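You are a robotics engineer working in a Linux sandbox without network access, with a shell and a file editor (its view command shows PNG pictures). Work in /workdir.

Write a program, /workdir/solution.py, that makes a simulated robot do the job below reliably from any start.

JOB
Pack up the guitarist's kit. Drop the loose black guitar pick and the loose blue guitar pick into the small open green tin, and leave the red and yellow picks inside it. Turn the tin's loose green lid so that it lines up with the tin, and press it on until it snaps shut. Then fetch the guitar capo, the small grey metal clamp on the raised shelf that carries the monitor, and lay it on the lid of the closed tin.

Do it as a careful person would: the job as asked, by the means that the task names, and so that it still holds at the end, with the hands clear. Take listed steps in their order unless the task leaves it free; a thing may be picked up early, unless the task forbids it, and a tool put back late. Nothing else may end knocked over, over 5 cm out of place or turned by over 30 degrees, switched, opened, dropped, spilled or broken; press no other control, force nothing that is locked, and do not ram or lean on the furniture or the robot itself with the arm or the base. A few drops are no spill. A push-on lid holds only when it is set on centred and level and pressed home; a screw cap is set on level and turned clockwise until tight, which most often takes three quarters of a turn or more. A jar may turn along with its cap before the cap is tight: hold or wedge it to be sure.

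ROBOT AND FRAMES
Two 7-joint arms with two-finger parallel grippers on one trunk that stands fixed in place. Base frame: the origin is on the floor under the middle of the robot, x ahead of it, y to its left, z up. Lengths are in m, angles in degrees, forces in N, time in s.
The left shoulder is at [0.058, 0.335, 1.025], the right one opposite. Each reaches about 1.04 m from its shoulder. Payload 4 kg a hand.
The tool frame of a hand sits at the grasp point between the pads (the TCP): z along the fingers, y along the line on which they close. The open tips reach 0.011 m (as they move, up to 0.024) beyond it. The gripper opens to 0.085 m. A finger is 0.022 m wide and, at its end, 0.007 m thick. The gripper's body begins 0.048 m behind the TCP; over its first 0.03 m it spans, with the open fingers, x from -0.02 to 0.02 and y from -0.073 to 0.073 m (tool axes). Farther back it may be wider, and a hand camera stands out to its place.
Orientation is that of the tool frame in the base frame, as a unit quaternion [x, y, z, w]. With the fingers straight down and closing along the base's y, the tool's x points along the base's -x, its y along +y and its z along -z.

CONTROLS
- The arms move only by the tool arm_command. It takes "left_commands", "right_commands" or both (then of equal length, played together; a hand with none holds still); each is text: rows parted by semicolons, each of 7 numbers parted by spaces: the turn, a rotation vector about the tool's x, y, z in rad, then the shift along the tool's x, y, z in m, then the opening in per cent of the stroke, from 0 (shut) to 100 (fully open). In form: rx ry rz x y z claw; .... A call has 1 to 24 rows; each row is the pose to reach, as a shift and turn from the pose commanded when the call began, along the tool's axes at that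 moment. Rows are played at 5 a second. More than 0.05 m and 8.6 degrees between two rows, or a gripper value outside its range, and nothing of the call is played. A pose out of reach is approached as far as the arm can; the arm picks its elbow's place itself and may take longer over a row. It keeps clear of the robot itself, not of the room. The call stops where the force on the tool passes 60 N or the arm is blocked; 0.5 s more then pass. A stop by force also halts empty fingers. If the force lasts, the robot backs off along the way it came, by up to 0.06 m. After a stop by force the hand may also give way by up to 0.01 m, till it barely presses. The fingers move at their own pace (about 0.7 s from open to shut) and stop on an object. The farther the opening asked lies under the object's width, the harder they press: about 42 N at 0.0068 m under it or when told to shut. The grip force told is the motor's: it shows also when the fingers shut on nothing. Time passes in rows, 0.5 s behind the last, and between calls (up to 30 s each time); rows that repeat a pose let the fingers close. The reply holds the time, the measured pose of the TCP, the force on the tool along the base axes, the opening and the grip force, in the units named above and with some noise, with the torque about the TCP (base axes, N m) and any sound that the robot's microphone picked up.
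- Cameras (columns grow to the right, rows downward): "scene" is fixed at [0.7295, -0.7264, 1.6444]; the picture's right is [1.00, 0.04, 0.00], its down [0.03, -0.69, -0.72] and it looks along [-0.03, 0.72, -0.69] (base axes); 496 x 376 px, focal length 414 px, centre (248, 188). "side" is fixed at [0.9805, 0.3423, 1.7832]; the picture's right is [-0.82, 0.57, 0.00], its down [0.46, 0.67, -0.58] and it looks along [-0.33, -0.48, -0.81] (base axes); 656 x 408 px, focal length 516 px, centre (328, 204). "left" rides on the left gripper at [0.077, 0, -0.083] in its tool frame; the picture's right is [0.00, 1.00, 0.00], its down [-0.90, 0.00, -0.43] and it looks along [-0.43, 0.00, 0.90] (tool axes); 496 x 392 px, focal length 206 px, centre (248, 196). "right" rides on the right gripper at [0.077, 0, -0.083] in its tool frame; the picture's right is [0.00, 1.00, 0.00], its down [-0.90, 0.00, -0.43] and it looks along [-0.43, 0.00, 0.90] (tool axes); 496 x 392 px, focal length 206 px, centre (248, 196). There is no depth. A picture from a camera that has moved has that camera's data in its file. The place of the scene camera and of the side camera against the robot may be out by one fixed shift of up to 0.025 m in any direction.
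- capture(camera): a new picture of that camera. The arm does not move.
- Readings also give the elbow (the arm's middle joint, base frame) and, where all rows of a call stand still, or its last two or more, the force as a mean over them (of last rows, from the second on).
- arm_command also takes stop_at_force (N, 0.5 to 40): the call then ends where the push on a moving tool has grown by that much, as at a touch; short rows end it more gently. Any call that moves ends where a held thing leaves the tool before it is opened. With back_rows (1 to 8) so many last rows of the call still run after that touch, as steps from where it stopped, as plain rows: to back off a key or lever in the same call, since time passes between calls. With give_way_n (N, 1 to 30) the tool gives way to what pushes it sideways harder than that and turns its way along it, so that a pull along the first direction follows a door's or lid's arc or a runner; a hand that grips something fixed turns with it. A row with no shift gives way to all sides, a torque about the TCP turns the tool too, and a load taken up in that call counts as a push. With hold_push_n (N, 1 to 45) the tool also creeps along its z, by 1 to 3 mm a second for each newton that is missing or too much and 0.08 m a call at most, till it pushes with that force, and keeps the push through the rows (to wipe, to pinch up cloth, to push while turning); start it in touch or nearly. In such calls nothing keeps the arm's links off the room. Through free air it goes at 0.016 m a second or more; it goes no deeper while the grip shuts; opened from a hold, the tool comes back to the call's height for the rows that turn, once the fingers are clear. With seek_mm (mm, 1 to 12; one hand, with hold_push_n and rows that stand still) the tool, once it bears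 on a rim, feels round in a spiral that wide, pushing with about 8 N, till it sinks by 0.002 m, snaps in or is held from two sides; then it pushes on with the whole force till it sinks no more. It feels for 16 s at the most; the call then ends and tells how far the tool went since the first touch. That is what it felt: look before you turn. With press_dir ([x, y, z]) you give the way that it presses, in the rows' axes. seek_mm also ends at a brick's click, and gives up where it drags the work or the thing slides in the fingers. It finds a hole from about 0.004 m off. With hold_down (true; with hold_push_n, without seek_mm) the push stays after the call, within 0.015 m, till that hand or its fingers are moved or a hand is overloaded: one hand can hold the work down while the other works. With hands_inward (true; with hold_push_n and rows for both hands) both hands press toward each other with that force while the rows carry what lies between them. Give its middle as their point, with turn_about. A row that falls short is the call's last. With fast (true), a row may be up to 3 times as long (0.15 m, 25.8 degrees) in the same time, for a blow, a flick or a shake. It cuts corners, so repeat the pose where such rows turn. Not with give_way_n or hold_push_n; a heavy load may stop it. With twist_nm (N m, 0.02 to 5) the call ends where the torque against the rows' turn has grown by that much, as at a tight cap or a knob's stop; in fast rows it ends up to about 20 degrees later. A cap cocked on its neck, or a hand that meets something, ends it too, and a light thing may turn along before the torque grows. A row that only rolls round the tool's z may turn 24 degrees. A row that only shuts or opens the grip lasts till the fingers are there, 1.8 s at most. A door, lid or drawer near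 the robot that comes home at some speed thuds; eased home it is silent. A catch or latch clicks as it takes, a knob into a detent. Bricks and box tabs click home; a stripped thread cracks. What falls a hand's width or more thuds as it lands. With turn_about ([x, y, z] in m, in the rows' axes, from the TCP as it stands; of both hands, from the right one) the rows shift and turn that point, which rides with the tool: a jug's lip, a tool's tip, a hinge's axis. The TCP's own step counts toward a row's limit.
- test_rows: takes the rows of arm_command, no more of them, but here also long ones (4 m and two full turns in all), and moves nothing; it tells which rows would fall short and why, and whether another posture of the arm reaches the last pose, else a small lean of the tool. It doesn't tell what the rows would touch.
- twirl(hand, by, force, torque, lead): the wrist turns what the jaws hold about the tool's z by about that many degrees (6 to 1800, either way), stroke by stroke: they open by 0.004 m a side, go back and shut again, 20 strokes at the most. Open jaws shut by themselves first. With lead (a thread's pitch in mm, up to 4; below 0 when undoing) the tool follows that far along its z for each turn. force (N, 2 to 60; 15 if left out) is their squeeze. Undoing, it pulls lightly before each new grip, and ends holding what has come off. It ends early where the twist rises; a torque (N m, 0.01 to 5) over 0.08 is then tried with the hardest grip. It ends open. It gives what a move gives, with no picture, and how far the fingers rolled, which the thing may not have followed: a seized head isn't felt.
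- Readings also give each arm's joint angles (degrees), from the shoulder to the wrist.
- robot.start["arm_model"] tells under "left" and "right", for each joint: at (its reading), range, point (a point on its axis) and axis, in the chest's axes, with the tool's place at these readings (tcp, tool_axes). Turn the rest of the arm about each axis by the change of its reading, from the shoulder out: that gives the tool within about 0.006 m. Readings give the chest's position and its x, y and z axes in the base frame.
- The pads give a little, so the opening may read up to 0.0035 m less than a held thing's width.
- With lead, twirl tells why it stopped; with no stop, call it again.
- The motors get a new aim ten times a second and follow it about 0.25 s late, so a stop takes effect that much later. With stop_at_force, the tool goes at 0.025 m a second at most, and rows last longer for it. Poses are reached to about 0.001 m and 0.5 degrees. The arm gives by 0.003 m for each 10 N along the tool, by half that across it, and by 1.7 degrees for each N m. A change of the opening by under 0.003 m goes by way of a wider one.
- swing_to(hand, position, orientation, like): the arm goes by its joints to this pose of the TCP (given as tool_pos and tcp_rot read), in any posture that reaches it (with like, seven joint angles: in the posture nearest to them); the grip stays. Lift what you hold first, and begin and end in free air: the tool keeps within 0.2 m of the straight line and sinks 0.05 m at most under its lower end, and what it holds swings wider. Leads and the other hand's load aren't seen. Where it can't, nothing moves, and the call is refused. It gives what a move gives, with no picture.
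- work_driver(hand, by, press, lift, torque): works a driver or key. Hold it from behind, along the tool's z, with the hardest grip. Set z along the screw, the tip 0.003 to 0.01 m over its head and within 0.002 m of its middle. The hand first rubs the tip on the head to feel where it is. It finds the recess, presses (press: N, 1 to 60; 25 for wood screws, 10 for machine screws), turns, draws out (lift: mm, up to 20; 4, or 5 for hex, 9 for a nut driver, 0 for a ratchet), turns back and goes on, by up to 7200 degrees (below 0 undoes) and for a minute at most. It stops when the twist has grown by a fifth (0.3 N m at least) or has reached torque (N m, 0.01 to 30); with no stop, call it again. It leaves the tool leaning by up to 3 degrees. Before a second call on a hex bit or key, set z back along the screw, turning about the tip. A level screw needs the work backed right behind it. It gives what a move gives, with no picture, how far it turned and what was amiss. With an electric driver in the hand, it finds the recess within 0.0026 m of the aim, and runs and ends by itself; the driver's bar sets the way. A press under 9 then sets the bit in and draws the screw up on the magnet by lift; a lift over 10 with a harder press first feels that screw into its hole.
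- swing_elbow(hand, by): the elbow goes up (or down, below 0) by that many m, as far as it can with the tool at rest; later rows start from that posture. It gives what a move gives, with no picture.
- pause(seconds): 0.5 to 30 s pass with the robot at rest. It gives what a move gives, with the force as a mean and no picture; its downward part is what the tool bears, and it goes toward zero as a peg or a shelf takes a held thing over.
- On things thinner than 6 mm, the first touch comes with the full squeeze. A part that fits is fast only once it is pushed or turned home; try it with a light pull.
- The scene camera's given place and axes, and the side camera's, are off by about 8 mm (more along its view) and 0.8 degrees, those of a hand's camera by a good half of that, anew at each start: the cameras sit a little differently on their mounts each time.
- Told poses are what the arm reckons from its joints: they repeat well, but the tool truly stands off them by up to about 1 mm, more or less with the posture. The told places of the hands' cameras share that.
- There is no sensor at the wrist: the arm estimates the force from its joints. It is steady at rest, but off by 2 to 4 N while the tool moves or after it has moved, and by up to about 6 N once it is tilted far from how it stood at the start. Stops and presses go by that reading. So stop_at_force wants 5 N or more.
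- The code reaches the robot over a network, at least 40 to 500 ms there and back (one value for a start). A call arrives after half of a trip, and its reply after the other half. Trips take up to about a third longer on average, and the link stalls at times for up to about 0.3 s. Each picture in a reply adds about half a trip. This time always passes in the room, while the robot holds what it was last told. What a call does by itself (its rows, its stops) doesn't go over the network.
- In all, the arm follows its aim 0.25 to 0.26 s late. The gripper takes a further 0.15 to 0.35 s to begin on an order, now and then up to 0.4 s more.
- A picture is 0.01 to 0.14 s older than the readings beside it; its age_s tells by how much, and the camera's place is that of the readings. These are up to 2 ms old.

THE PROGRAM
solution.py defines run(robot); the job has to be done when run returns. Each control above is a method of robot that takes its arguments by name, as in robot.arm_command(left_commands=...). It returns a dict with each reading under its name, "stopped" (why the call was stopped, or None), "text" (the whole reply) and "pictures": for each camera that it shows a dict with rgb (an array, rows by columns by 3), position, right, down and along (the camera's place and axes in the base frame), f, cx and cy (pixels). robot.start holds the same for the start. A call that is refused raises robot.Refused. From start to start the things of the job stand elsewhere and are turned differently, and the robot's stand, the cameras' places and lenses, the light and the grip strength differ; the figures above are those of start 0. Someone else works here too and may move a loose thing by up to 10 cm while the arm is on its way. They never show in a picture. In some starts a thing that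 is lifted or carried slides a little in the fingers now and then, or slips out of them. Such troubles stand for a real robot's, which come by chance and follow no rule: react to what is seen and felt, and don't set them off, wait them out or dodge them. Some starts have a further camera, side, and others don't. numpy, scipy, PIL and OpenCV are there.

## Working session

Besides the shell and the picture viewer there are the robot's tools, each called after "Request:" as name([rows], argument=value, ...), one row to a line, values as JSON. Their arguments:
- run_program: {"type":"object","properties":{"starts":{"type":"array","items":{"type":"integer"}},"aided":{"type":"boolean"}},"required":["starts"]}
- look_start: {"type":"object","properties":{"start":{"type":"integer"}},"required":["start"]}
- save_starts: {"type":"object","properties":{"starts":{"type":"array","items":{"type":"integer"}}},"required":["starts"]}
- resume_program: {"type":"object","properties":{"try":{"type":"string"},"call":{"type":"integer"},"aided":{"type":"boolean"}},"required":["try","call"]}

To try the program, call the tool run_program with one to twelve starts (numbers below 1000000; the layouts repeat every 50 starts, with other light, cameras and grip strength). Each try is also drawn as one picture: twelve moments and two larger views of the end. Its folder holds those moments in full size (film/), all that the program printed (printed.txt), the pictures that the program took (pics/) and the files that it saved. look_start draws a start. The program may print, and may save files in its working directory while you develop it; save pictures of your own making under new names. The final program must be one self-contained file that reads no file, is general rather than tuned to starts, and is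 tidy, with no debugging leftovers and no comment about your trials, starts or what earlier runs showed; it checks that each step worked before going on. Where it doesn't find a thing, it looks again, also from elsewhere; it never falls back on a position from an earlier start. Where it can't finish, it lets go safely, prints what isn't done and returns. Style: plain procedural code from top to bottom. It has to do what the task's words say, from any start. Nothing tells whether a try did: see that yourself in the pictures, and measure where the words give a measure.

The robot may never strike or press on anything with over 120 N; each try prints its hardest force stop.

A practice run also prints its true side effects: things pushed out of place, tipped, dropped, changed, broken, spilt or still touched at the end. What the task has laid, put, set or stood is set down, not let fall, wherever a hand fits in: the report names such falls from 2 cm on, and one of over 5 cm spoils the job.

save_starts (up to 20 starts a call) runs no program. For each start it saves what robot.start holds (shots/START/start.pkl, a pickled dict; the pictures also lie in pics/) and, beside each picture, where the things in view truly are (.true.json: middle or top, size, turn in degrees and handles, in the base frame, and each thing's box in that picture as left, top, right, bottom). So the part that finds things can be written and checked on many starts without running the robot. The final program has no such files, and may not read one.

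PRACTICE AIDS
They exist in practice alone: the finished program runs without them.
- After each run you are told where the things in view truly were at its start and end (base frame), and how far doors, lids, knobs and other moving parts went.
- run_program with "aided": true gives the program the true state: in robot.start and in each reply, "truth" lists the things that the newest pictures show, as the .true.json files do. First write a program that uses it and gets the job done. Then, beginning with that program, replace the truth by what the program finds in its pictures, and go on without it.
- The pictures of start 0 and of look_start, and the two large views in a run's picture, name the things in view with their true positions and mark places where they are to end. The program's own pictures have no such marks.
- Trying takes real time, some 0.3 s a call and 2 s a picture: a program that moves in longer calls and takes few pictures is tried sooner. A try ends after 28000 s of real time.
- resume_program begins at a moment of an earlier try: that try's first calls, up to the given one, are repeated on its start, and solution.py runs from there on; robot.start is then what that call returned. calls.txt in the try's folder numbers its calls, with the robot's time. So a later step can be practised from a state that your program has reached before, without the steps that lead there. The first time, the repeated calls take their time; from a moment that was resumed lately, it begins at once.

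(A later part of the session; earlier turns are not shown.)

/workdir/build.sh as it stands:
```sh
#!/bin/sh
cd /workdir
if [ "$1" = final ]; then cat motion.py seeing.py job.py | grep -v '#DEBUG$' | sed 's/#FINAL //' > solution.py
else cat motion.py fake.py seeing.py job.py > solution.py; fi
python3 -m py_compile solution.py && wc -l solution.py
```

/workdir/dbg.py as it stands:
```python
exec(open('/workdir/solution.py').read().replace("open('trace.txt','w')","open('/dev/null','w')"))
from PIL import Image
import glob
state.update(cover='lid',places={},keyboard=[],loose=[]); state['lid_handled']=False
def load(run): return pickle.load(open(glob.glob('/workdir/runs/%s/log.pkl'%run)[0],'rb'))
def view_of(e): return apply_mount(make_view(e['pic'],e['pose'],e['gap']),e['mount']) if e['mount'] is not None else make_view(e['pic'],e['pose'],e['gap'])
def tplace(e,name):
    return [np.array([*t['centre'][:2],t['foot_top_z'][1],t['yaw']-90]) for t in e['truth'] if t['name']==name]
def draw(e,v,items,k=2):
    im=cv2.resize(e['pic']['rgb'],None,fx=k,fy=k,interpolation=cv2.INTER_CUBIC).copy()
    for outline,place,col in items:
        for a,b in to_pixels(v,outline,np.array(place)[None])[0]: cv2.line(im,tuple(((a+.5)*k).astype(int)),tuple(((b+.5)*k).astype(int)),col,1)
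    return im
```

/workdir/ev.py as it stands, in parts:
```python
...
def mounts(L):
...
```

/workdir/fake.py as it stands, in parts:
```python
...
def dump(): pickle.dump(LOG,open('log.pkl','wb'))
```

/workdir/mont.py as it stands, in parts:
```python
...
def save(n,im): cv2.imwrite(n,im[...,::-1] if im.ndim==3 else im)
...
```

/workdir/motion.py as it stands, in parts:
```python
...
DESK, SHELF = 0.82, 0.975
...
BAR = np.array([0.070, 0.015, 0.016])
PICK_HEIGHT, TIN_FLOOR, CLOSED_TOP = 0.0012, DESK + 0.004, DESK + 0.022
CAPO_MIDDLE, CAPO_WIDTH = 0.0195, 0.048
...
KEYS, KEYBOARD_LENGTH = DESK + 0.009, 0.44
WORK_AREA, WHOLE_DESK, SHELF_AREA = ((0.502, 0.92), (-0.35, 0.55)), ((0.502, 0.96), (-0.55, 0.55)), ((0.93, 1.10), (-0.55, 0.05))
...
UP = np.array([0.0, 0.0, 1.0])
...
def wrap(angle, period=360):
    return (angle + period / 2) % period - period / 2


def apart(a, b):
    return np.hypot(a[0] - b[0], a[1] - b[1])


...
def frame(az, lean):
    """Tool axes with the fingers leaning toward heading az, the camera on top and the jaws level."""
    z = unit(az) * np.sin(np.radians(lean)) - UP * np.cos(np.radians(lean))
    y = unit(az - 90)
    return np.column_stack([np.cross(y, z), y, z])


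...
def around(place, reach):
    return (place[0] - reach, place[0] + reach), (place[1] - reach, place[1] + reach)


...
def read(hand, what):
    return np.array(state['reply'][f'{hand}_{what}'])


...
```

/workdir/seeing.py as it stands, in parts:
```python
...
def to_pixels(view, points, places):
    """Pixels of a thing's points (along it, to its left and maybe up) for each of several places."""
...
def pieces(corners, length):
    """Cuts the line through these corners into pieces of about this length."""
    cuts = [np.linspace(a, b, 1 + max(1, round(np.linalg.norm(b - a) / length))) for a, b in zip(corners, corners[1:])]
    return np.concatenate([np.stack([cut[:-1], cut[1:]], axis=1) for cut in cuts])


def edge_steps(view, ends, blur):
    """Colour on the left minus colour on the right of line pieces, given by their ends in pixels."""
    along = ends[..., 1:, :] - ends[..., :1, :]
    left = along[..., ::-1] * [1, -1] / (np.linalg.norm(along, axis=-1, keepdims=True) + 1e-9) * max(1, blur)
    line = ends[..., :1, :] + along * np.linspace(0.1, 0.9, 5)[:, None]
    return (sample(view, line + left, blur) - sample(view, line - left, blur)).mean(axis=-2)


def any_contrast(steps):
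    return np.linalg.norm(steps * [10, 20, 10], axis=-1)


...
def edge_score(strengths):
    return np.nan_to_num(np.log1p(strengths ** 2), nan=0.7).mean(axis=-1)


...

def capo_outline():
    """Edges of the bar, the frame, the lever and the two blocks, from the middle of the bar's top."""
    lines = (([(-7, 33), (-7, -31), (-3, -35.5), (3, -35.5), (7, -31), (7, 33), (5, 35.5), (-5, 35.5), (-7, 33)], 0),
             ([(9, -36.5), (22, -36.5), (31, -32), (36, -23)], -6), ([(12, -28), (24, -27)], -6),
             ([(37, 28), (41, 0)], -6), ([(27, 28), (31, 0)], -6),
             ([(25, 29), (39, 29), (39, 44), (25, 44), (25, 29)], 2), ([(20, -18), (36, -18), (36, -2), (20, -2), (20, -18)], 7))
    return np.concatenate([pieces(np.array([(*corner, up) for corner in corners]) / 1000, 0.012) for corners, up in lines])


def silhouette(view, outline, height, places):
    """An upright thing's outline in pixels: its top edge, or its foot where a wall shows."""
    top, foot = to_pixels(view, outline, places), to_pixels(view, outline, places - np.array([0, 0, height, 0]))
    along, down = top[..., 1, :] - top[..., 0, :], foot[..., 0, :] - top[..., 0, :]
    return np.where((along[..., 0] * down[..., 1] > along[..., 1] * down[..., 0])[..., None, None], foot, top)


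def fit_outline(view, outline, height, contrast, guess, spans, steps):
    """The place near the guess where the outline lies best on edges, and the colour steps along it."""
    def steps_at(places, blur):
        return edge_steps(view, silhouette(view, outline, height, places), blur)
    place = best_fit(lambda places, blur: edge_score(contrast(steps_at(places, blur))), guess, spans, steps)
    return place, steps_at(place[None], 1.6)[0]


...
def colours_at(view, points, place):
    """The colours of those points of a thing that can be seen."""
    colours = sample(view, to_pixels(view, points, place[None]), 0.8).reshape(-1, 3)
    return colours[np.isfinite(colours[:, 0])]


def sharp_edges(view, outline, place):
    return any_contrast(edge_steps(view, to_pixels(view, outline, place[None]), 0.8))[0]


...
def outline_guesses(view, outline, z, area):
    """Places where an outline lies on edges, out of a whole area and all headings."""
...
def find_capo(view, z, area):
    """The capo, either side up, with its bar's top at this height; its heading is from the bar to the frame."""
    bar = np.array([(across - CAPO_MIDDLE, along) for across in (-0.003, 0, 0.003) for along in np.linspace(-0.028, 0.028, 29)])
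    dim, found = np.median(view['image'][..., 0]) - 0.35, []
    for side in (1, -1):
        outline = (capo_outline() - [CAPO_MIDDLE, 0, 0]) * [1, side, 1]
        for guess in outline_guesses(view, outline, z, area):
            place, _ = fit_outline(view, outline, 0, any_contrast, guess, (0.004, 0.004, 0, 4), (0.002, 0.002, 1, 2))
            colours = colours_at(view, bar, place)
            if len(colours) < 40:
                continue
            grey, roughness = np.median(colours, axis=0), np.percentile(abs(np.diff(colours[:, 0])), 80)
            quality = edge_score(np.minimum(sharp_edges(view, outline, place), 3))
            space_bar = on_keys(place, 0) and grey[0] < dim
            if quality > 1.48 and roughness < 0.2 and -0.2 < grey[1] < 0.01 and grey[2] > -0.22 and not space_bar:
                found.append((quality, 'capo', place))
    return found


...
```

View /workdir/v/b.png

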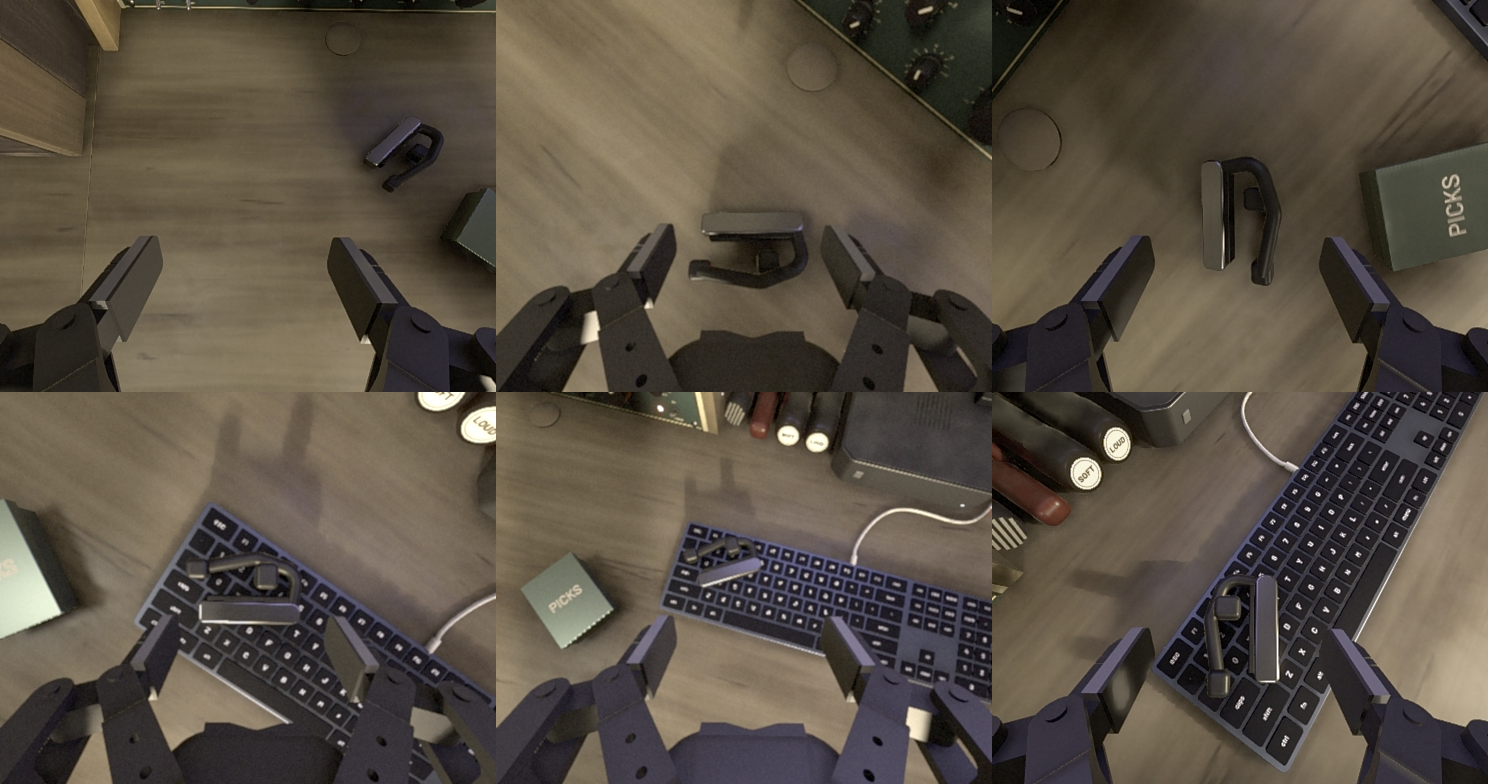

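View /workdir/v/a.png

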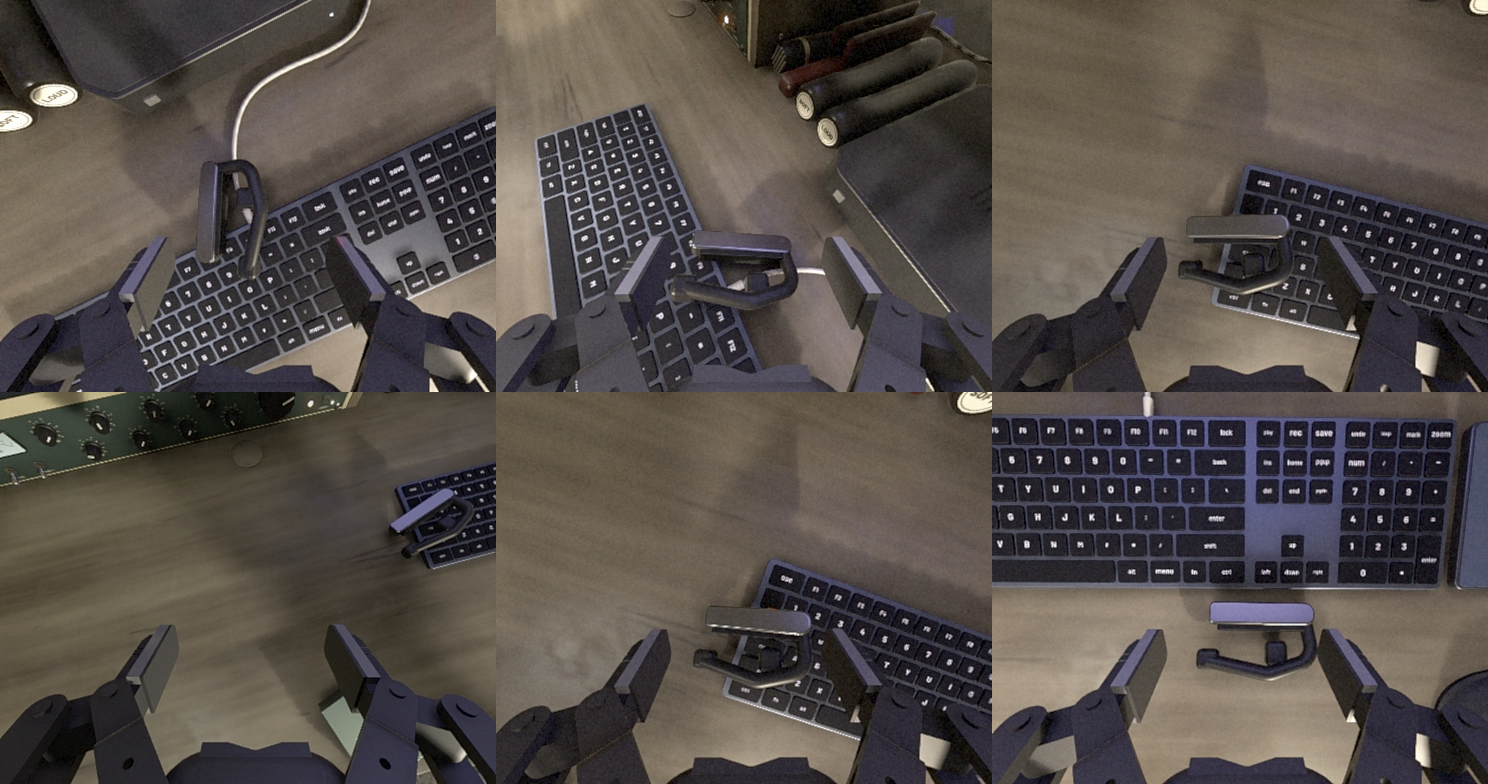

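```bash
cd /workdir; cat t24.py; cat t22.py; nproc; ls runs | tail -30; python3 - <<'E'
exec(open('/workdir/dbg.py').read())
L=load('026_start72')
print([t for t in L[25]['truth'] if 'capo' in t['name']])
print([t for t in L[7]['truth'] if 'capo' in t['name']])
E
```

```text
import pickle,numpy as np
np.set_printoptions(precision=3,suppress=True,linewidth=200)
R=pickle.load(open('capo_stats.pkl','rb'))
B={}
for r in R:
    if r['true'] and (k:=(r['f'],r['i'])) and (k not in B or r['q']>B[k]['q']): B[k]=r
T=list(B.values())
for k in('q','r80','grey'): print('true',k,np.percentile([r[k] for r in T],[0,2,10,50,90,98,100]))
print('true col',np.percentile([r['col'] for r in T],[0,100],axis=0).ravel())
F=[r for r in R if r['d']>0.06 and r['r80']<0.14 and not(r['grey']<-0.35 and 0.69<r['place'][0]<0.82)]
F.sort(key=lambda r:-r['q'])
for r in F[:14]: print(r['f'],r['i'],r['tag'],'q %.2f un %.1f r80 %.3f grey %.2f'%(r['q'],r['un'],r['r80'],r['grey']),r['col'],r['place'])
exec(open('/workdir/dbg.py').read())
from multiprocessing import Pool
def cands(view,z,area):
    out=[]
    bar = np.array([(across - CAPO_MIDDLE, along) for across in (-0.003, 0, 0.003) for along in np.linspace(-0.028, 0.028, 29)])
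    med=np.median(view['image'][...,0])
    for side in (1,-1):
        outline=(capo_outline() - [CAPO_MIDDLE, 0, 0])*[1,side,1]
        for guess in outline_guesses(view, outline, z, area):
            place, _ = fit_outline(view, outline, 0, any_contrast, guess, (0.004, 0.004, 0, 4), (0.002, 0.002, 1, 2))
            colours = colours_at(view, bar, place)
            if len(colours) > 40:
                grey = np.median(colours, axis=0); un=np.percentile(any_contrast(colours - grey), 85)
                q = edge_score(np.minimum(sharp_edges(view, outline, place), 3))
                d=np.abs(np.diff(colours[:,0]))
                if q > 1.3 and -0.2 < grey[1] < 0.03 and grey[2] > -0.3: out.append(dict(q=q,side=side,un=un,r80=np.percentile(d,80),grey=grey[0]-med,col=grey[1:],place=place))
    return out
def job(a):
    f,i=a; L=pickle.load(open(f,'rb')); e=L[i]; mounts={x['hand']:x['mount'] for x in L if x['mount'] is not None}; e['mount']=mounts[e['hand']]
    v=view_of(e); t=[t for t in e['truth'] or [] if t['name']=='guitar capo']
    if e['tag']=='survey' or e['tag']=='lookouts': z,area=DESK+BAR[2],WHOLE_DESK
    elif not t: return []
    elif t[0]['centre'][2]>0.95: z,area=SHELF+BAR[2],SHELF_AREA
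    elif t[0]['centre'][2]>0.848: z,area=CLOSED_TOP+BAR[2],around(t[0]['centre'],0.04)
    else: z,area=DESK+BAR[2],around(t[0]['centre'],0.12)
    c=cands(v,z,area)
    for x in c: x.update(f=f[5:16],i=i,tag=e['tag'],d=apart(x['place'],t[0]['centre']) if t else 9,true=bool(t) and apart(x['place'],t[0]['centre'])<0.014 and abs(wrap(x['place'][3]-t[0]['yaw']-90))<12)
    return c
jobs=[]
for f in sorted(glob.glob('runs/02[145]*/log.pkl')):
    L=pickle.load(open(f,'rb'))
    jobs+=[(f,i) for i,e in enumerate(L) if e['tag'] in('search_capo','take_capo','lay_capo') or i in(4,5) or (e['tag']=='lookouts' and '69' in f)]
pickle.dump(sum(Pool(2).map(job,jobs),[]),open('capo_stats.pkl','wb'))
2
021_start61
021_start62
021_start63
021_start64
021_start65
021_start66
021_start67
021_start68
022_start53
022_start54
022_start57
022_start60
022_start62
022_start88
023_start60
024_start104
024_start69
024_start70
024_start72
024_start73
024_start74
024_start75
024_start76
024_start78
024_start79
024_start80
024_start81
025_start69
026_start72
027_start75
[{'name': 'guitar capo', 'centre': [0.769, 0.076, 0.831], 'size': [0.087, 0.055, 0.023], 'yaw': -47.0, 'tilt': 159, 'foot_top_z': [0.811, 0.852]}]
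[{'name': 'guitar capo', 'centre': [0.988, -0.308, 0.987], 'size': [0.087, 0.055, 0.023], 'yaw': -93.0, 'tilt': 2, 'foot_top_z': [0.975, 1.0]}]
```

```bash
cd /workdir; cat > t25.py <<'E'
exec(open('/workdir/dbg.py').read())
def under(roll,dz=-8):
    lines = (([(-7, 33), (-7, -31), (-3, -35.5), (3, -35.5), (7, -31), (7, 33), (5, 35.5), (-5, 35.5), (-7, 33)], 0),
             ([(9, -36.5), (22, -36.5), (31, -32), (36, -23),(41,0),(37,28)], dz), ([(12, -28), (22, -28),(27,-22),(31,0),(27,28)], dz),
             ([(25, 29), (25, 44), (39, 44), (39, 29)], dz))
    o=np.concatenate([pieces(np.array([(*corner, up) for corner in corners]) / 1000, 0.012) for corners, up in lines])
    return (Rotation.from_euler('y',roll,degrees=True).apply(o.reshape(-1,3)).reshape(o.shape)-[CAPO_MIDDLE,0,0])*[1,-1,1]
ims=[]
for run,i in (('026_start72',19),('026_start72',25),('027_start75',11),('027_start75',16),('027_start75',34),('027_start75',19)):
    e=load(run)[i]; v=view_of(e); t=[t for t in e['truth'] if t['name']=='guitar capo'][0]
    res=[]
    for roll in range(-30,31,6):
        o=under(roll)
        p,_=fit_outline(v,o,0,any_contrast,[*t['centre'][:2],0.84,t['yaw']-90],(0.008,0.008,0.008,6),(0.002,0.002,0.004,3))
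        res.append((round(float(edge_score(np.minimum(sharp_edges(v,o,p),3))),2),roll,p))
    q,roll,p=max(res,key=lambda r:r[0]); print(run,i,q,roll,p,t['centre'],t['tilt'],[r[0] for r in res])
    im=draw(e,v,[(under(roll),p,(255,0,0))],4); c=(to_pixels(v,np.zeros((1,2)),p[None])[0,0]*4).astype(int)
    ims.append((255*(im[c[1]-220:c[1]+220,c[0]-250:c[0]+250]/255.)**0.6).astype(np.uint8))
Image.fromarray(np.vstack([np.hstack(ims[:3]),np.hstack(ims[3:])])).save('v/a.png')
E
python3 t25.py
```

```text
026_start72 19 1.7 -18 [   0.7718    0.0751    0.8419 -137.1875] [0.769, 0.076, 0.831] 159 [1.53, 1.63, 1.7, 1.61, 1.47, 1.4, 1.38, 1.33, 1.2, 1.49, 1.13]
026_start72 25 1.74 -18 [   0.7718    0.0745    0.8402 -136.8125] [0.769, 0.076, 0.831] 159 [1.42, 1.56, 1.74, 1.66, 1.64, 1.49, 1.53, 1.44, 1.45, 1.44, 1.29]
027_start75 11 2.01 -30 [   0.6637   -0.3991    0.8357 -180.25  ] [0.661, -0.398, 0.831] 159 [2.01, 2.01, 1.9, 1.77, 1.76, 1.73, 1.59, 1.6, 1.44, 1.28, 1.21]
027_start75 16 1.93 -24 [   0.7637   -0.0427    0.8386 -157.75  ] [0.76, -0.043, 0.831] 159 [1.9, 1.93, 1.8, 1.71, 1.75, 1.67, 1.64, 1.61, 1.51, 1.43, 1.22]
027_start75 34 1.67 -18 [   0.7521   -0.1212    0.8488 -166.4375] [0.748, -0.12, 0.838] 157 [1.6, 1.58, 1.67, 1.67, 1.65, 1.64, 1.43, 1.58, 1.48, 1.41, 1.17]
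027_start75 19 1.9 24 [   0.8255   -0.3253    0.8243 -119.1875] [0.826, -0.316, 0.837] 155 [1.69, 1.81, 1.76, 1.69, 1.54, 1.48, 1.59, 1.54, 1.64, 1.9, 1.76]
```

View /workdir/v/a.png

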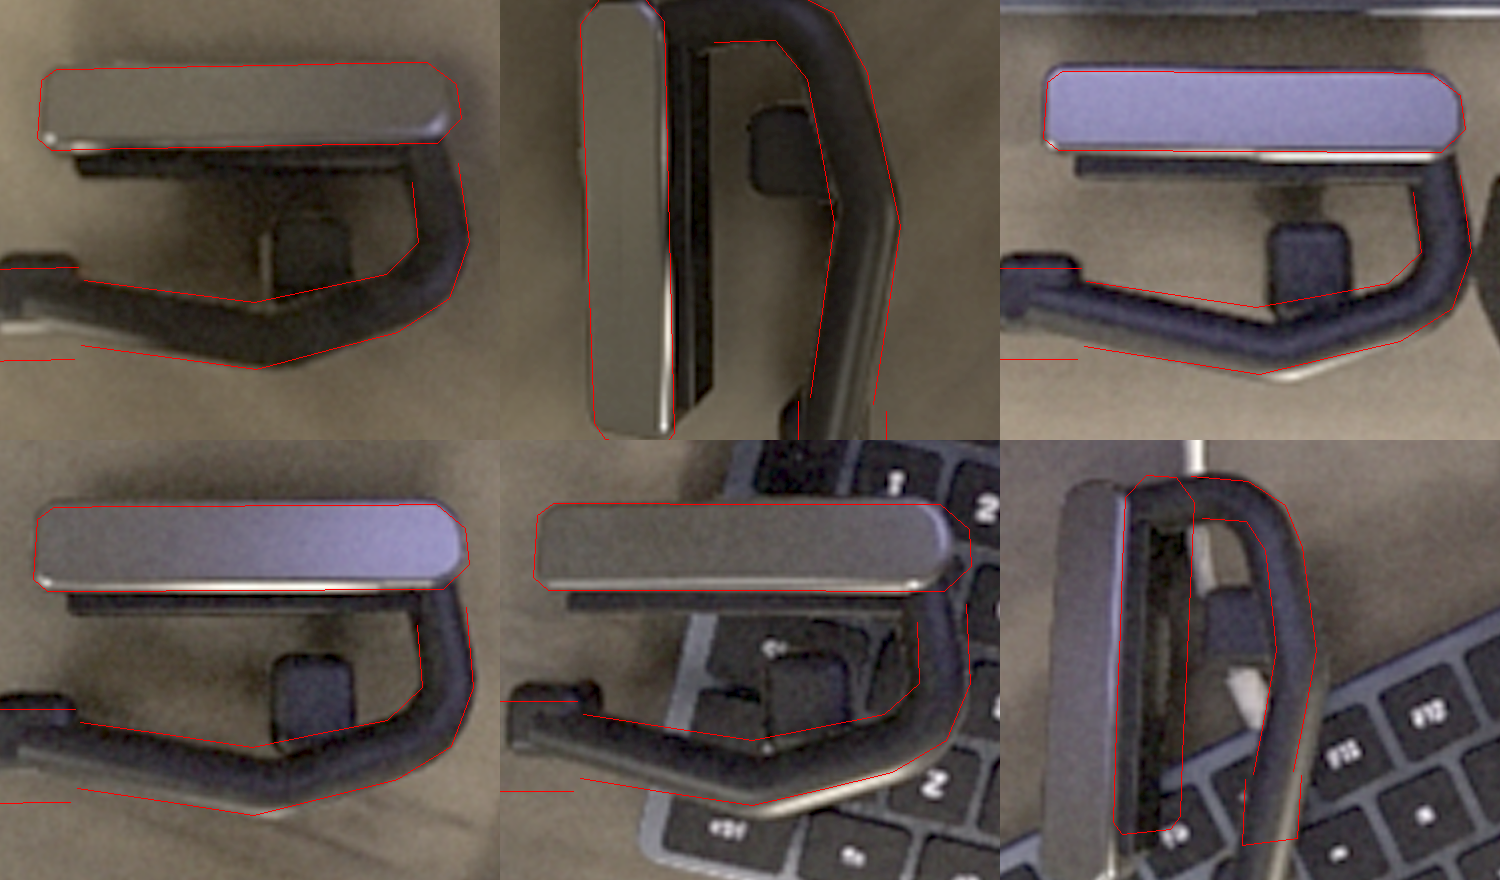

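```bash
cd /workdir; python3 - <<'E'
s=open('seeing.py').read()
a=s.index('def capo_outline():'); b=s.index('def silhouette')
s=s[:a]+'''def capo_outline(upright):
    """Edges of the capo's bar, frame and blocks. Overturned, it rests on a block and shows the whole frame."""
    lines = [([(-7, 33), (-7, -31), (-3, -35.5), (3, -35.5), (7, -31), (7, 33), (5, 35.5), (-5, 35.5), (-7, 33)], 0)]
    if upright:
        lines += [([(9, -36.5), (22, -36.5), (31, -32), (36, -23)], -6), ([(12, -28), (24, -27)], -6),
                  ([(37, 28), (41, 0)], -6), ([(27, 28), (31, 0)], -6), ([(25, 29), (39, 29), (39, 44), (25, 44), (25, 29)], 2),
                  ([(20, -18), (36, -18), (36, -2), (20, -2), (20, -18)], 7)]
    else:
        lines += [([(12, 36.5), (23, 36.5), (32, 32), (36, 23), (41, 0), (35, -28)], 3),
                  ([(14, 28), (23, 28), (28, 22), (31, 0), (27, -28)], 3), ([(25, -29), (25, -44), (35, -44)], 3)]
        lines[0] = [(across, -along) for across, along in lines[0][0]], 2
    edges = [pieces(np.array([(*corner, up) for corner in corners]) / 1000, 0.012) for corners, up in lines]
    return np.concatenate(edges) - [CAPO_MIDDLE, 0, 0]


'''+s[b:]
s=s.replace('''    for side in (1, -1):
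        outline = (capo_outline() - [CAPO_MIDDLE, 0, 0]) * [1, side, 1]
''','''    for outline in map(capo_outline, (True, False)):
''')
open('seeing.py','w').write(s)
E
./build.sh
cat > t25.py <<'E'
exec(open('/workdir/dbg.py').read())
ims=[]
for run,i in (('026_start72',19),('026_start72',25),('027_start75',11),('027_start75',16),('027_start75',34),('027_start75',19)):
    e=load(run)[i]; v=view_of(e); t=[t for t in e['truth'] if t['name']=='guitar capo'][0]
    o=capo_outline(False); res=[]
    for z in (0.836,0.840,0.844,0.848):
        p,_=fit_outline(v,o,0,any_contrast,[*t['centre'][:2],z,t['yaw']-90],(0.012,0.012,0,6),(0.002,0.002,0.004,3))
        res.append((round(float(edge_score(np.minimum(sharp_edges(v,o,p),3))),2),z,p))
    q,z,p=res[0]; print(run,i,p,t['centre'],t['tilt'],[r[0] for r in res])
    im=draw(e,v,[(o,p,(255,0,0))],3); c=(to_pixels(v,np.zeros((1,2)),p[None])[0,0]*3).astype(int)
    ims.append((255*(im[c[1]-200:c[1]+200,c[0]-220:c[0]+220]/255.)**0.6).astype(np.uint8))
Image.fromarray(np.vstack([np.hstack(ims[:3]),np.hstack(ims[3:])])).save('v/a.png')
E
python3 t25.py
```

```text
1227 solution.py
026_start72 19 [   0.7712    0.0751    0.836  -137.4688] [0.769, 0.076, 0.831] 159 [1.46, 1.58, 1.55, 1.43]
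026_start72 25 [   0.7721    0.0749    0.836  -137.5625] [0.769, 0.076, 0.831] 159 [1.63, 1.58, 1.51, 1.28]
027_start75 11 [   0.6633   -0.399     0.836  -181.8438] [0.661, -0.398, 0.831] 159 [1.74, 1.79, 1.77, 1.75]
027_start75 16 [   0.7631   -0.0424    0.836  -158.2188] [0.76, -0.043, 0.831] 159 [1.78, 1.82, 1.83, 1.75]
027_start75 34 [   0.7486   -0.1234    0.836  -168.5   ] [0.748, -0.12, 0.838] 157 [1.46, 1.61, 1.54, 1.57]
027_start75 19 [   0.823    -0.3264    0.836  -118.7188] [0.826, -0.316, 0.837] 155 [1.47, 1.54, 1.66, 1.58]
```

View /workdir/v/a.png

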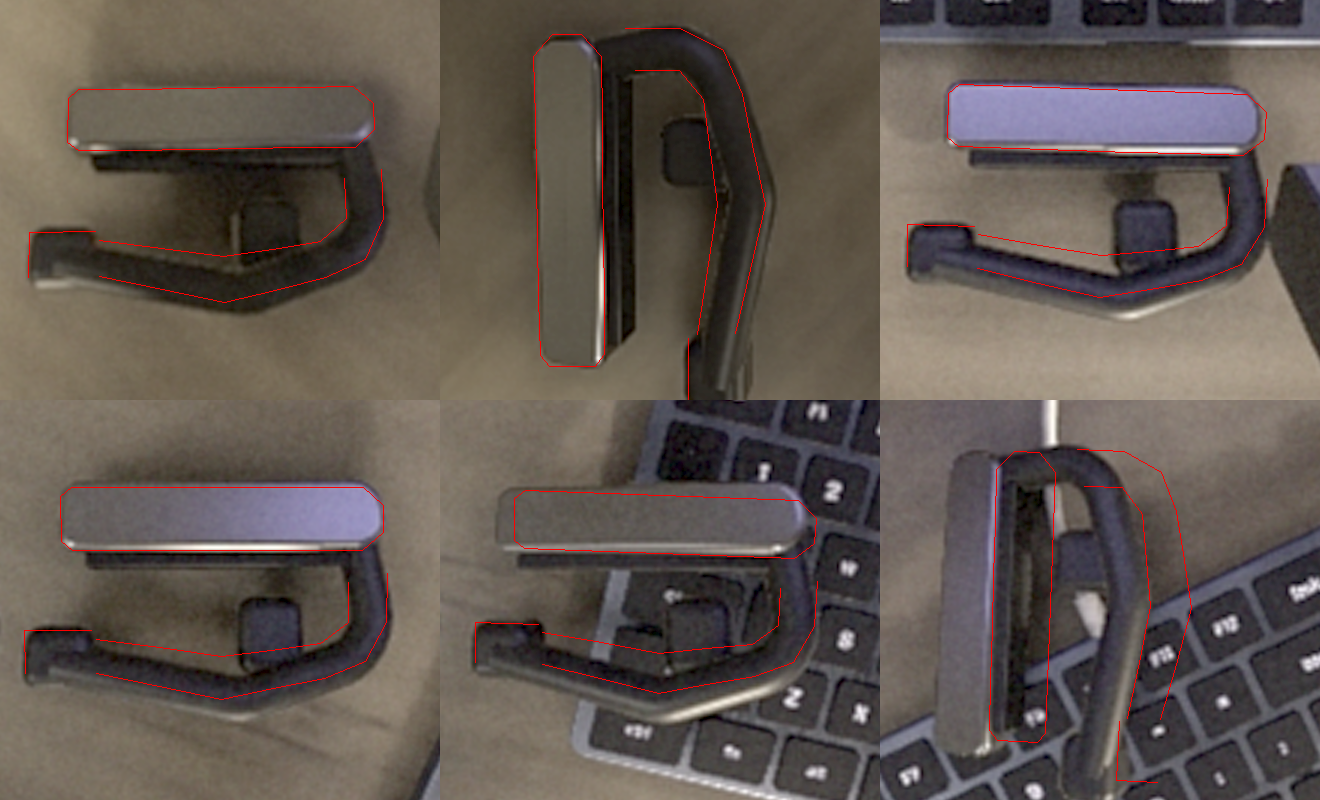

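```bash
cd /workdir; python3 - <<'E'
s=open('seeing.py').read()
a=s.index('def capo_outline(upright):'); b=s.index('def silhouette')
s=s[:a]+'''def capo_outline(upright):
    """Edges of the capo's bar, frame and blocks. Overturned, it shows its whole frame and lies aslant on a block."""
    lines = [([(-7, 33), (-7, -31), (-3, -35.5), (3, -35.5), (7, -31), (7, 33), (5, 35.5), (-5, 35.5), (-7, 33)], 0 if upright else -16)]
    if upright:
        lines += [([(9, -36.5), (22, -36.5), (31, -32), (36, -23)], -6), ([(12, -28), (24, -27)], -6),
                  ([(37, 28), (41, 0)], -6), ([(27, 28), (31, 0)], -6), ([(25, 29), (39, 29), (39, 44), (25, 44), (25, 29)], 2),
                  ([(20, -18), (36, -18), (36, -2), (20, -2), (20, -18)], 7)]
    else:
        lines += [([(9, -36.5), (22, -36.5), (31, -32), (36, -23), (41, 0), (36, 28)], -8),
                  ([(12, -28), (22, -28), (27, -22), (31, 0), (27, 28)], -8), ([(23, 29), (23, 44), (35, 44)], -8)]
    edges = np.concatenate([pieces(np.array([(*corner, up) for corner in corners]) / 1000, 0.012) for corners, up in lines])
    if not upright:
        edges = (edges + [0, 0, BAR[2]]) * [1, -1, -1] @ Rotation.from_euler('y', 21, degrees=True).as_matrix() + 0.003 * UP
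    return edges - [CAPO_MIDDLE, 0, 0]


'''+s[b:]
open('seeing.py','w').write(s)
E
./build.sh; python3 t25.py
cat > t22.py <<'E'
exec(open('/workdir/dbg.py').read())
from multiprocessing import Pool
def cands(view,z,area):
    out=[]
    bar = np.array([(across - CAPO_MIDDLE, along) for across in (-0.003, 0, 0.003) for along in np.linspace(-0.028, 0.028, 29)])
    med=np.median(view['image'][...,0])
    for up in (True,False):
        outline=capo_outline(up)
        for guess in outline_guesses(view, outline, z, area):
            place, _ = fit_outline(view, outline, 0, any_contrast, guess, (0.004, 0.004, 0, 4), (0.002, 0.002, 1, 2))
            colours = colours_at(view, bar, place)
            if len(colours) > 40:
                grey = np.median(colours, axis=0); un=np.percentile(any_contrast(colours - grey), 85)
                ed=sharp_edges(view, outline, place); q = edge_score(np.minimum(ed, 3))
                d=np.abs(np.diff(colours[:,0]))
                if q > 1.3 and -0.25 < grey[1] < 0.05 and grey[2] > -0.3: out.append(dict(q=q,up=up,un=un,r80=np.percentile(d,80),grey=grey[0]-med,col=grey[1:],place=place,ed=ed,steps=edge_steps(view, to_pixels(view, outline, place[None]), 0.8)[0]))
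    return out
def job(a):
    f,i=a; L=pickle.load(open(f,'rb')); e=L[i]; mounts={x['hand']:x['mount'] for x in L if x['mount'] is not None}; e['mount']=mounts[e['hand']]
    v=view_of(e); t=[t for t in e['truth'] or [] if t['name']=='guitar capo']
    if e['tag']=='survey' or e['tag']=='lookouts' or not t or apart(t[0]['centre'],e['pose'][0])>0.3: zs,area=(DESK+BAR[2],KEYS+BAR[2]),WHOLE_DESK
    elif t[0]['centre'][2]>0.95: zs,area=[SHELF+BAR[2]],SHELF_AREA
    elif t[0]['centre'][2]>0.848: zs,area=[CLOSED_TOP+BAR[2]],around(t[0]['centre'],0.04)
    else: zs,area=(DESK+BAR[2],KEYS+BAR[2]),around(t[0]['centre'],0.12)
    c=[x for z in zs for x in cands(v,z,area)]
    for x in c: x.update(f=f[5:16],i=i,tag=e['tag'],d=apart(x['place'],t[0]['centre']) if t else 9,true=bool(t) and apart(x['place'],t[0]['centre'])<0.014 and x['up']==(t[0]['tilt']<90) and abs(wrap(x['place'][3]-t[0]['yaw']-(90 if x['up'] else -90)))<12)
    return c
jobs=[]
for f in sorted(glob.glob('runs/02[14567]*/log.pkl')):
    L=pickle.load(open(f,'rb')); exp=f[5:8] in('025','026','027')
    jobs+=[(f,i) for i,e in enumerate(L) if (exp and (i<45 or i%6==0)) or (not exp and (e['tag'] in('search_capo','take_capo','lay_capo') or i==5 or (e['tag']=='lookouts' and '69' in f)))]
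print(len(jobs))
pickle.dump(sum(Pool(2).map(job,jobs,1),[]),open('capo_stats.pkl','wb'))
E
time OMP_NUM_THREADS=1 python3 t22.py
```

```text
1228 solution.py
026_start72 19 [   0.7716    0.0747    0.836  -137.    ] [0.769, 0.076, 0.831] 159 [1.72, 1.78, 1.4, 1.09]
026_start72 25 [   0.7719    0.0746    0.836  -137.0938] [0.769, 0.076, 0.831] 159 [1.82, 1.6, 1.47, 1.19]
027_start75 11 [   0.6636   -0.3988    0.836  -181.0938] [0.661, -0.398, 0.831] 159 [2.03, 1.86, 1.61, 1.54]
027_start75 16 [   0.7638   -0.0429    0.836  -157.9375] [0.76, -0.043, 0.831] 159 [1.96, 1.79, 1.68, 1.64]
027_start75 34 [   0.7491   -0.1233    0.836  -167.9375] [0.748, -0.12, 0.838] 157 [1.5, 1.58, 1.74, 1.74]
027_start75 19 [   0.8289   -0.3159    0.836  -118.625 ] [0.826, -0.316, 0.837] 155 [1.67, 1.83, 1.81, 1.73]
269
real	5m24.861s
user	9m57.657s
sys	0m33.341s
```

```bash
cd /workdir; cat > t24.py <<'E'
exec(open('/workdir/dbg.py').read())
R=pickle.load(open('capo_stats.pkl','rb'))
nb=len(pieces(np.array([(-7, 33), (-7, -31), (-3, -35.5), (3, -35.5), (7, -31), (7, 33), (5, 35.5), (-5, 35.5), (-7, 33)])/1000,0.012))
for r in R:
    ed=np.nan_to_num(r['ed'],nan=1); r['qb']=edge_score(np.minimum(r['ed'][:nb],3)); r['qf']=edge_score(np.minimum(r['ed'][nb:],3)); r['b20']=np.percentile(ed[:nb],20); r['a20']=np.percentile(ed,20)
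    r['sides']=min(np.median(ed[:5]),np.median(ed[8:13]))
def ok(r): return r['r80']<0.2 and -0.2<r['col'][0]<0.01 and r['col'][1]>-0.22 and not(r['grey']<-0.35 and 0.69<r['place'][0]<0.82 and r['place'][1]<-0.05) and (r['place'][2]!=KEYS+BAR[2] or 0.68<r['place'][0]<0.835 and r['place'][1]<-0.03)
B={}
for r in R:
    if r['true'] and ok(r) and (k:=(r['f'],r['i'])) and (k not in B or r['q']>B[k]['q']): B[k]=r
T=list(B.values()); print(nb,len(T),len({(r['f'],r['i']) for r in R if r['true']}))
for k in('q','qb','qf','b20','a20','sides','r80','grey'): print('true',k,np.percentile([r[k] for r in T],[0,2,5,10,50,90,98,100]))
F=[r for r in R if r['d']>0.06 and ok(r)]
F.sort(key=lambda r:-r['q'])
def p(r): print(r['f'],r['i'],r['tag'][:6],int(r['up']),'q %.2f qb %.2f qf %.2f b20 %.1f a20 %.1f s %.1f r80 %.3f grey %.2f'%(r['q'],r['qb'],r['qf'],r['b20'],r['a20'],r['sides'],r['r80'],r['grey']),r['col'].round(2),r['place'].round(3))
for r in F[:22]: p(r)
print()
for r in sorted(T,key=lambda r:r['q'])[:14]: p(r)
E
python3 t24.py
```

```text
16 146 158
true q [1.3068 1.5532 1.6492 1.6856 1.8338 1.9669 2.0148 2.1883]
true qb [1.2293 1.4344 1.5874 1.7209 1.9939 2.3026 2.3026 2.3026]
true qf [1.0143 1.3383 1.4256 1.4796 1.6527 1.8254 2.0394 2.1607]
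true b20 [0.822  0.9202 1.     1.0642 2.1575 4.7938 5.6873 6.1214]
true a20 [1.     1.     1.0029 1.2303 1.633  1.9557 2.1742 2.9276]
true sides [0.5346 0.9042 1.2667 1.7549 4.0618 6.5983 7.3624 8.5959]
true r80 [0.0054 0.0059 0.0066 0.01   0.0308 0.0893 0.1155 0.1314]
true grey [-0.7699 -0.5954 -0.3415 -0.2626  0.0453  0.9448  0.9955  1.1548]
026_start72 102 take_c 1 q 1.88 qb 1.84 qf 1.93 b20 1.4 a20 1.8 s 3.5 r80 0.031 grey -0.20 [-0.14 -0.15] [ 0.758 -0.512  0.836 89.938]
026_start72 120 take_c 1 q 1.88 qb 1.76 qf 2.00 b20 1.5 a20 2.0 s 2.5 r80 0.041 grey -0.16 [-0.14 -0.15] [ 0.775 -0.511  0.845 89.688]
027_start75 96 take_c 1 q 1.87 qb 1.93 qf 1.81 b20 1.9 a20 1.8 s 4.1 r80 0.045 grey -0.22 [-0.12 -0.06] [ 0.771 -0.508  0.845 90.188]
027_start75 90 take_c 1 q 1.87 qb 1.87 qf 1.87 b20 1.9 a20 1.8 s 4.3 r80 0.052 grey -0.12 [-0.13 -0.11] [ 0.759 -0.511  0.836 89.938]
026_start72 96 take_c 1 q 1.84 qb 1.73 qf 1.95 b20 1.3 a20 1.8 s 2.4 r80 0.034 grey -0.15 [-0.14 -0.15] [ 0.775 -0.511  0.845 89.75 ]
026_start72 126 take_c 1 q 1.83 qb 1.78 qf 1.87 b20 1.7 a20 1.5 s 2.8 r80 0.033 grey -0.17 [-0.14 -0.1 ] [ 0.771 -0.513  0.836 90.688]
027_start75 102 take_c 1 q 1.83 qb 1.90 qf 1.75 b20 1.7 a20 1.4 s 4.2 r80 0.054 grey -0.16 [-0.12 -0.06] [ 0.771 -0.508  0.845 90.438]
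027_start75 174 take_c 0 q 1.82 qb 1.79 qf 1.86 b20 1.6 a20 1.6 s 4.0 r80 0.045 grey -0.14 [-0.13 -0.1 ] [ 0.752 -0.511  0.836 89.125]
026_start72 108 take_c 1 q 1.81 qb 1.73 qf 1.90 b20 1.5 a20 1.7 s 2.3 r80 0.038 grey -0.21 [-0.14 -0.15] [ 0.754 -0.512  0.845 89.688]
026_start72 120 take_c 1 q 1.81 qb 1.89 qf 1.74 b20 2.0 a20 1.5 s 3.6 r80 0.038 grey -0.16 [-0.14 -0.15] [ 0.773 -0.512  0.836 90.062]
026_start72 114 take_c 1 q 1.81 qb 1.86 qf 1.75 b20 2.1 a20 1.3 s 4.2 r80 0.039 grey -0.23 [-0.14 -0.1 ] [ 0.771 -0.512  0.836 90.375]
026_start72 102 take_c 1 q 1.79 qb 1.83 qf 1.76 b20 1.9 a20 1.3 s 3.6 r80 0.034 grey -0.20 [-0.14 -0.12] [ 0.772 -0.512  0.836 90.438]
026_start72 96 take_c 1 q 1.79 qb 1.88 qf 1.71 b20 2.4 a20 1.2 s 3.5 r80 0.034 grey -0.14 [-0.14 -0.15] [ 0.773 -0.512  0.836 90.125]
026_start72 102 take_c 1 q 1.79 qb 1.78 qf 1.80 b20 1.6 a20 1.6 s 2.7 r80 0.030 grey -0.20 [-0.14 -0.13] [ 0.771 -0.512  0.845 89.312]
026_start72 108 take_c 1 q 1.79 qb 1.81 qf 1.77 b20 1.5 a20 1.4 s 2.8 r80 0.035 grey -0.22 [-0.14 -0.11] [ 0.77  -0.512  0.845 89.75 ]
026_start72 108 take_c 1 q 1.78 qb 1.86 qf 1.71 b20 2.1 a20 1.1 s 3.6 r80 0.034 grey -0.21 [-0.14 -0.11] [ 0.771 -0.513  0.836 90.375]
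026_start72 114 take_c 1 q 1.78 qb 1.84 qf 1.72 b20 2.1 a20 1.4 s 3.2 r80 0.041 grey -0.23 [-0.14 -0.1 ] [ 0.769 -0.511  0.845 89.938]
026_start72 102 take_c 1 q 1.77 qb 1.74 qf 1.81 b20 1.7 a20 1.5 s 2.3 r80 0.032 grey -0.20 [-0.14 -0.15] [ 0.755 -0.512  0.845 89.5  ]
026_start72 120 take_c 1 q 1.77 qb 1.91 qf 1.62 b20 2.9 a20 1.0 s 3.5 r80 0.033 grey -0.14 [-0.13 -0.16] [ 0.753 -0.512  0.836 90.688]
026_start72 126 take_c 1 q 1.75 qb 1.86 qf 1.65 b20 2.4 a20 1.1 s 3.0 r80 0.031 grey -0.17 [-0.14 -0.15] [ 0.75  -0.513  0.836 90.438]
026_start72 114 take_c 1 q 1.75 qb 1.89 qf 1.61 b20 2.3 a20 1.1 s 3.8 r80 0.036 grey -0.23 [-0.14 -0.15] [ 0.75  -0.512  0.836 90.312]
026_start72 96 take_c 1 q 1.75 qb 1.65 qf 1.86 b20 1.2 a20 1.3 s 2.3 r80 0.035 grey -0.15 [-0.14 -0.16] [ 0.763 -0.511  0.845 90.625]

027_start75 10 lookou 0 q 1.31 qb 1.23 qf 1.39 b20 1.0 a20 1.0 s 1.0 r80 0.109 grey -0.77 [-0.09  0.1 ] [  0.655  -0.39    0.836 174.938]
025_start69 35 lookou 1 q 1.31 qb 1.60 qf 1.01 b20 1.0 a20 1.0 s 5.8 r80 0.028 grey 0.32 [-0.05  0.32] [  0.697  -0.171   0.836 259.875]
026_start72 21 lookou 0 q 1.53 qb 1.50 qf 1.56 b20 1.0 a20 1.1 s 0.5 r80 0.108 grey -0.20 [-0.09 -0.21] [  0.77    0.07    0.836 224.75 ]
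025_start69 38 lookou 1 q 1.56 qb 1.62 qf 1.49 b20 0.9 a20 1.0 s 0.9 r80 0.019 grey -0.13 [-0.1  -0.11] [  0.698  -0.157   0.845 255.438]
021_start66 20 lay_ca 1 q 1.59 qb 1.59 qf 1.59 b20 1.3 a20 1.3 s 0.9 r80 0.046 grey -0.24 [-0.06 -0.12] [ 0.541  0.055  0.858 49.938]
024_start69 19 take_c 1 q 1.60 qb 1.56 qf 1.64 b20 1.0 a20 1.0 s 6.5 r80 0.034 grey 0.67 [-0.05  0.35] [  0.818  -0.313   0.836 304.5  ]
024_start78 22 lay_ca 1 q 1.63 qb 1.85 qf 1.42 b20 1.5 a20 1.1 s 5.4 r80 0.037 grey -0.21 [-0.1  -0.03] [ 0.695 -0.021  0.858 40.812]
027_start75 18 lookou 0 q 1.65 qb 1.62 qf 1.68 b20 1.8 a20 1.5 s 0.5 r80 0.118 grey -0.35 [-0.09  0.15] [  0.821  -0.313   0.845 252.375]
021_start54 24 take_c 1 q 1.65 qb 1.80 qf 1.50 b20 1.0 a20 1.0 s 5.8 r80 0.015 grey 0.92 [-0.07  0.38] [  0.987  -0.29    0.991 353.812]
024_start69 20 take_c 1 q 1.65 qb 2.13 qf 1.18 b20 2.1 a20 1.2 s 6.4 r80 0.054 grey 0.32 [-0.08  0.23] [  0.82   -0.311   0.836 303.5  ]
021_start66 16 search 1 q 1.66 qb 1.83 qf 1.49 b20 1.8 a20 1.4 s 1.7 r80 0.062 grey -0.07 [-0.05  0.27] [  0.981  -0.31    0.991 355.875]
026_start72 31 take_c 0 q 1.66 qb 1.31 qf 2.04 b20 0.8 a20 1.1 s 1.2 r80 0.026 grey -0.05 [-0.1 -0.2] [  0.772   0.075   0.836 222.875]
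021_start63 19 take_c 1 q 1.66 qb 1.80 qf 1.53 b20 1.0 a20 1.0 s 4.1 r80 0.012 grey 0.94 [-0.09  0.34] [  0.977  -0.389   0.991 352.875]
024_start70 21 take_c 1 q 1.67 qb 1.80 qf 1.53 b20 1.0 a20 1.0 s 4.1 r80 0.005 grey 0.94 [-0.01  0.36] [  0.976  -0.387   0.991 357.   ]
```

```bash
cd /workdir; cat > t26.py <<'E'
exec(open('/workdir/t24.py').read().split("for k in('q'")[0])
F=[r for r in R if r['d']>0.06 and ok(r) and r['q']>1.45]
F.sort(key=lambda r:-r['q'])
G=[]
for r in F:
    if all(apart(r['place'],g['place'])>0.03 for g in G): G.append(r)
ims=[]
for r in G[:12]:
    print(r['f'],r['i'],r['tag'][:6],int(r['up']),'q %.2f qb %.2f qf %.2f r80 %.3f grey %.2f'%(r['q'],r['qb'],r['qf'],r['r80'],r['grey']),r['place'].round(3))
    L=load(r['f']); e=L[r['i']]; e['mount']={x['hand']:x['mount'] for x in L if x['mount'] is not None}[e['hand']]; v=view_of(e)
    im=draw(e,v,[(capo_outline(r['up']),r['place'],(255,0,0))],3); c=(to_pixels(v,np.zeros((1,2)),r['place'][None])[0,0]*3).astype(int)+200
    im=np.pad(im,((200,200),(200,200),(0,0)))
    ims.append((255*(im[c[1]-170:c[1]+170,c[0]-180:c[0]+180]/255.)**0.6).astype(np.uint8))
while len(ims)%4: ims.append(ims[0]*0)
Image.fromarray(np.vstack([np.hstack(ims[i:i+4]) for i in range(0,len(ims),4)])).save('v/a.png')
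E
python3 t26.py
```

```text
16 146 158
026_start72 102 take_c 1 q 1.88 qb 1.84 qf 1.93 r80 0.031 grey -0.20 [ 0.758 -0.512  0.836 89.938]
021_start64 5 survey 0 q 1.51 qb 1.58 qf 1.42 r80 0.196 grey 0.49 [ 0.619  0.017  0.836 21.75 ]
021_start66 16 search 0 q 1.48 qb 1.45 qf 1.52 r80 0.069 grey -1.04 [  1.056  -0.373   0.991 154.   ]
```

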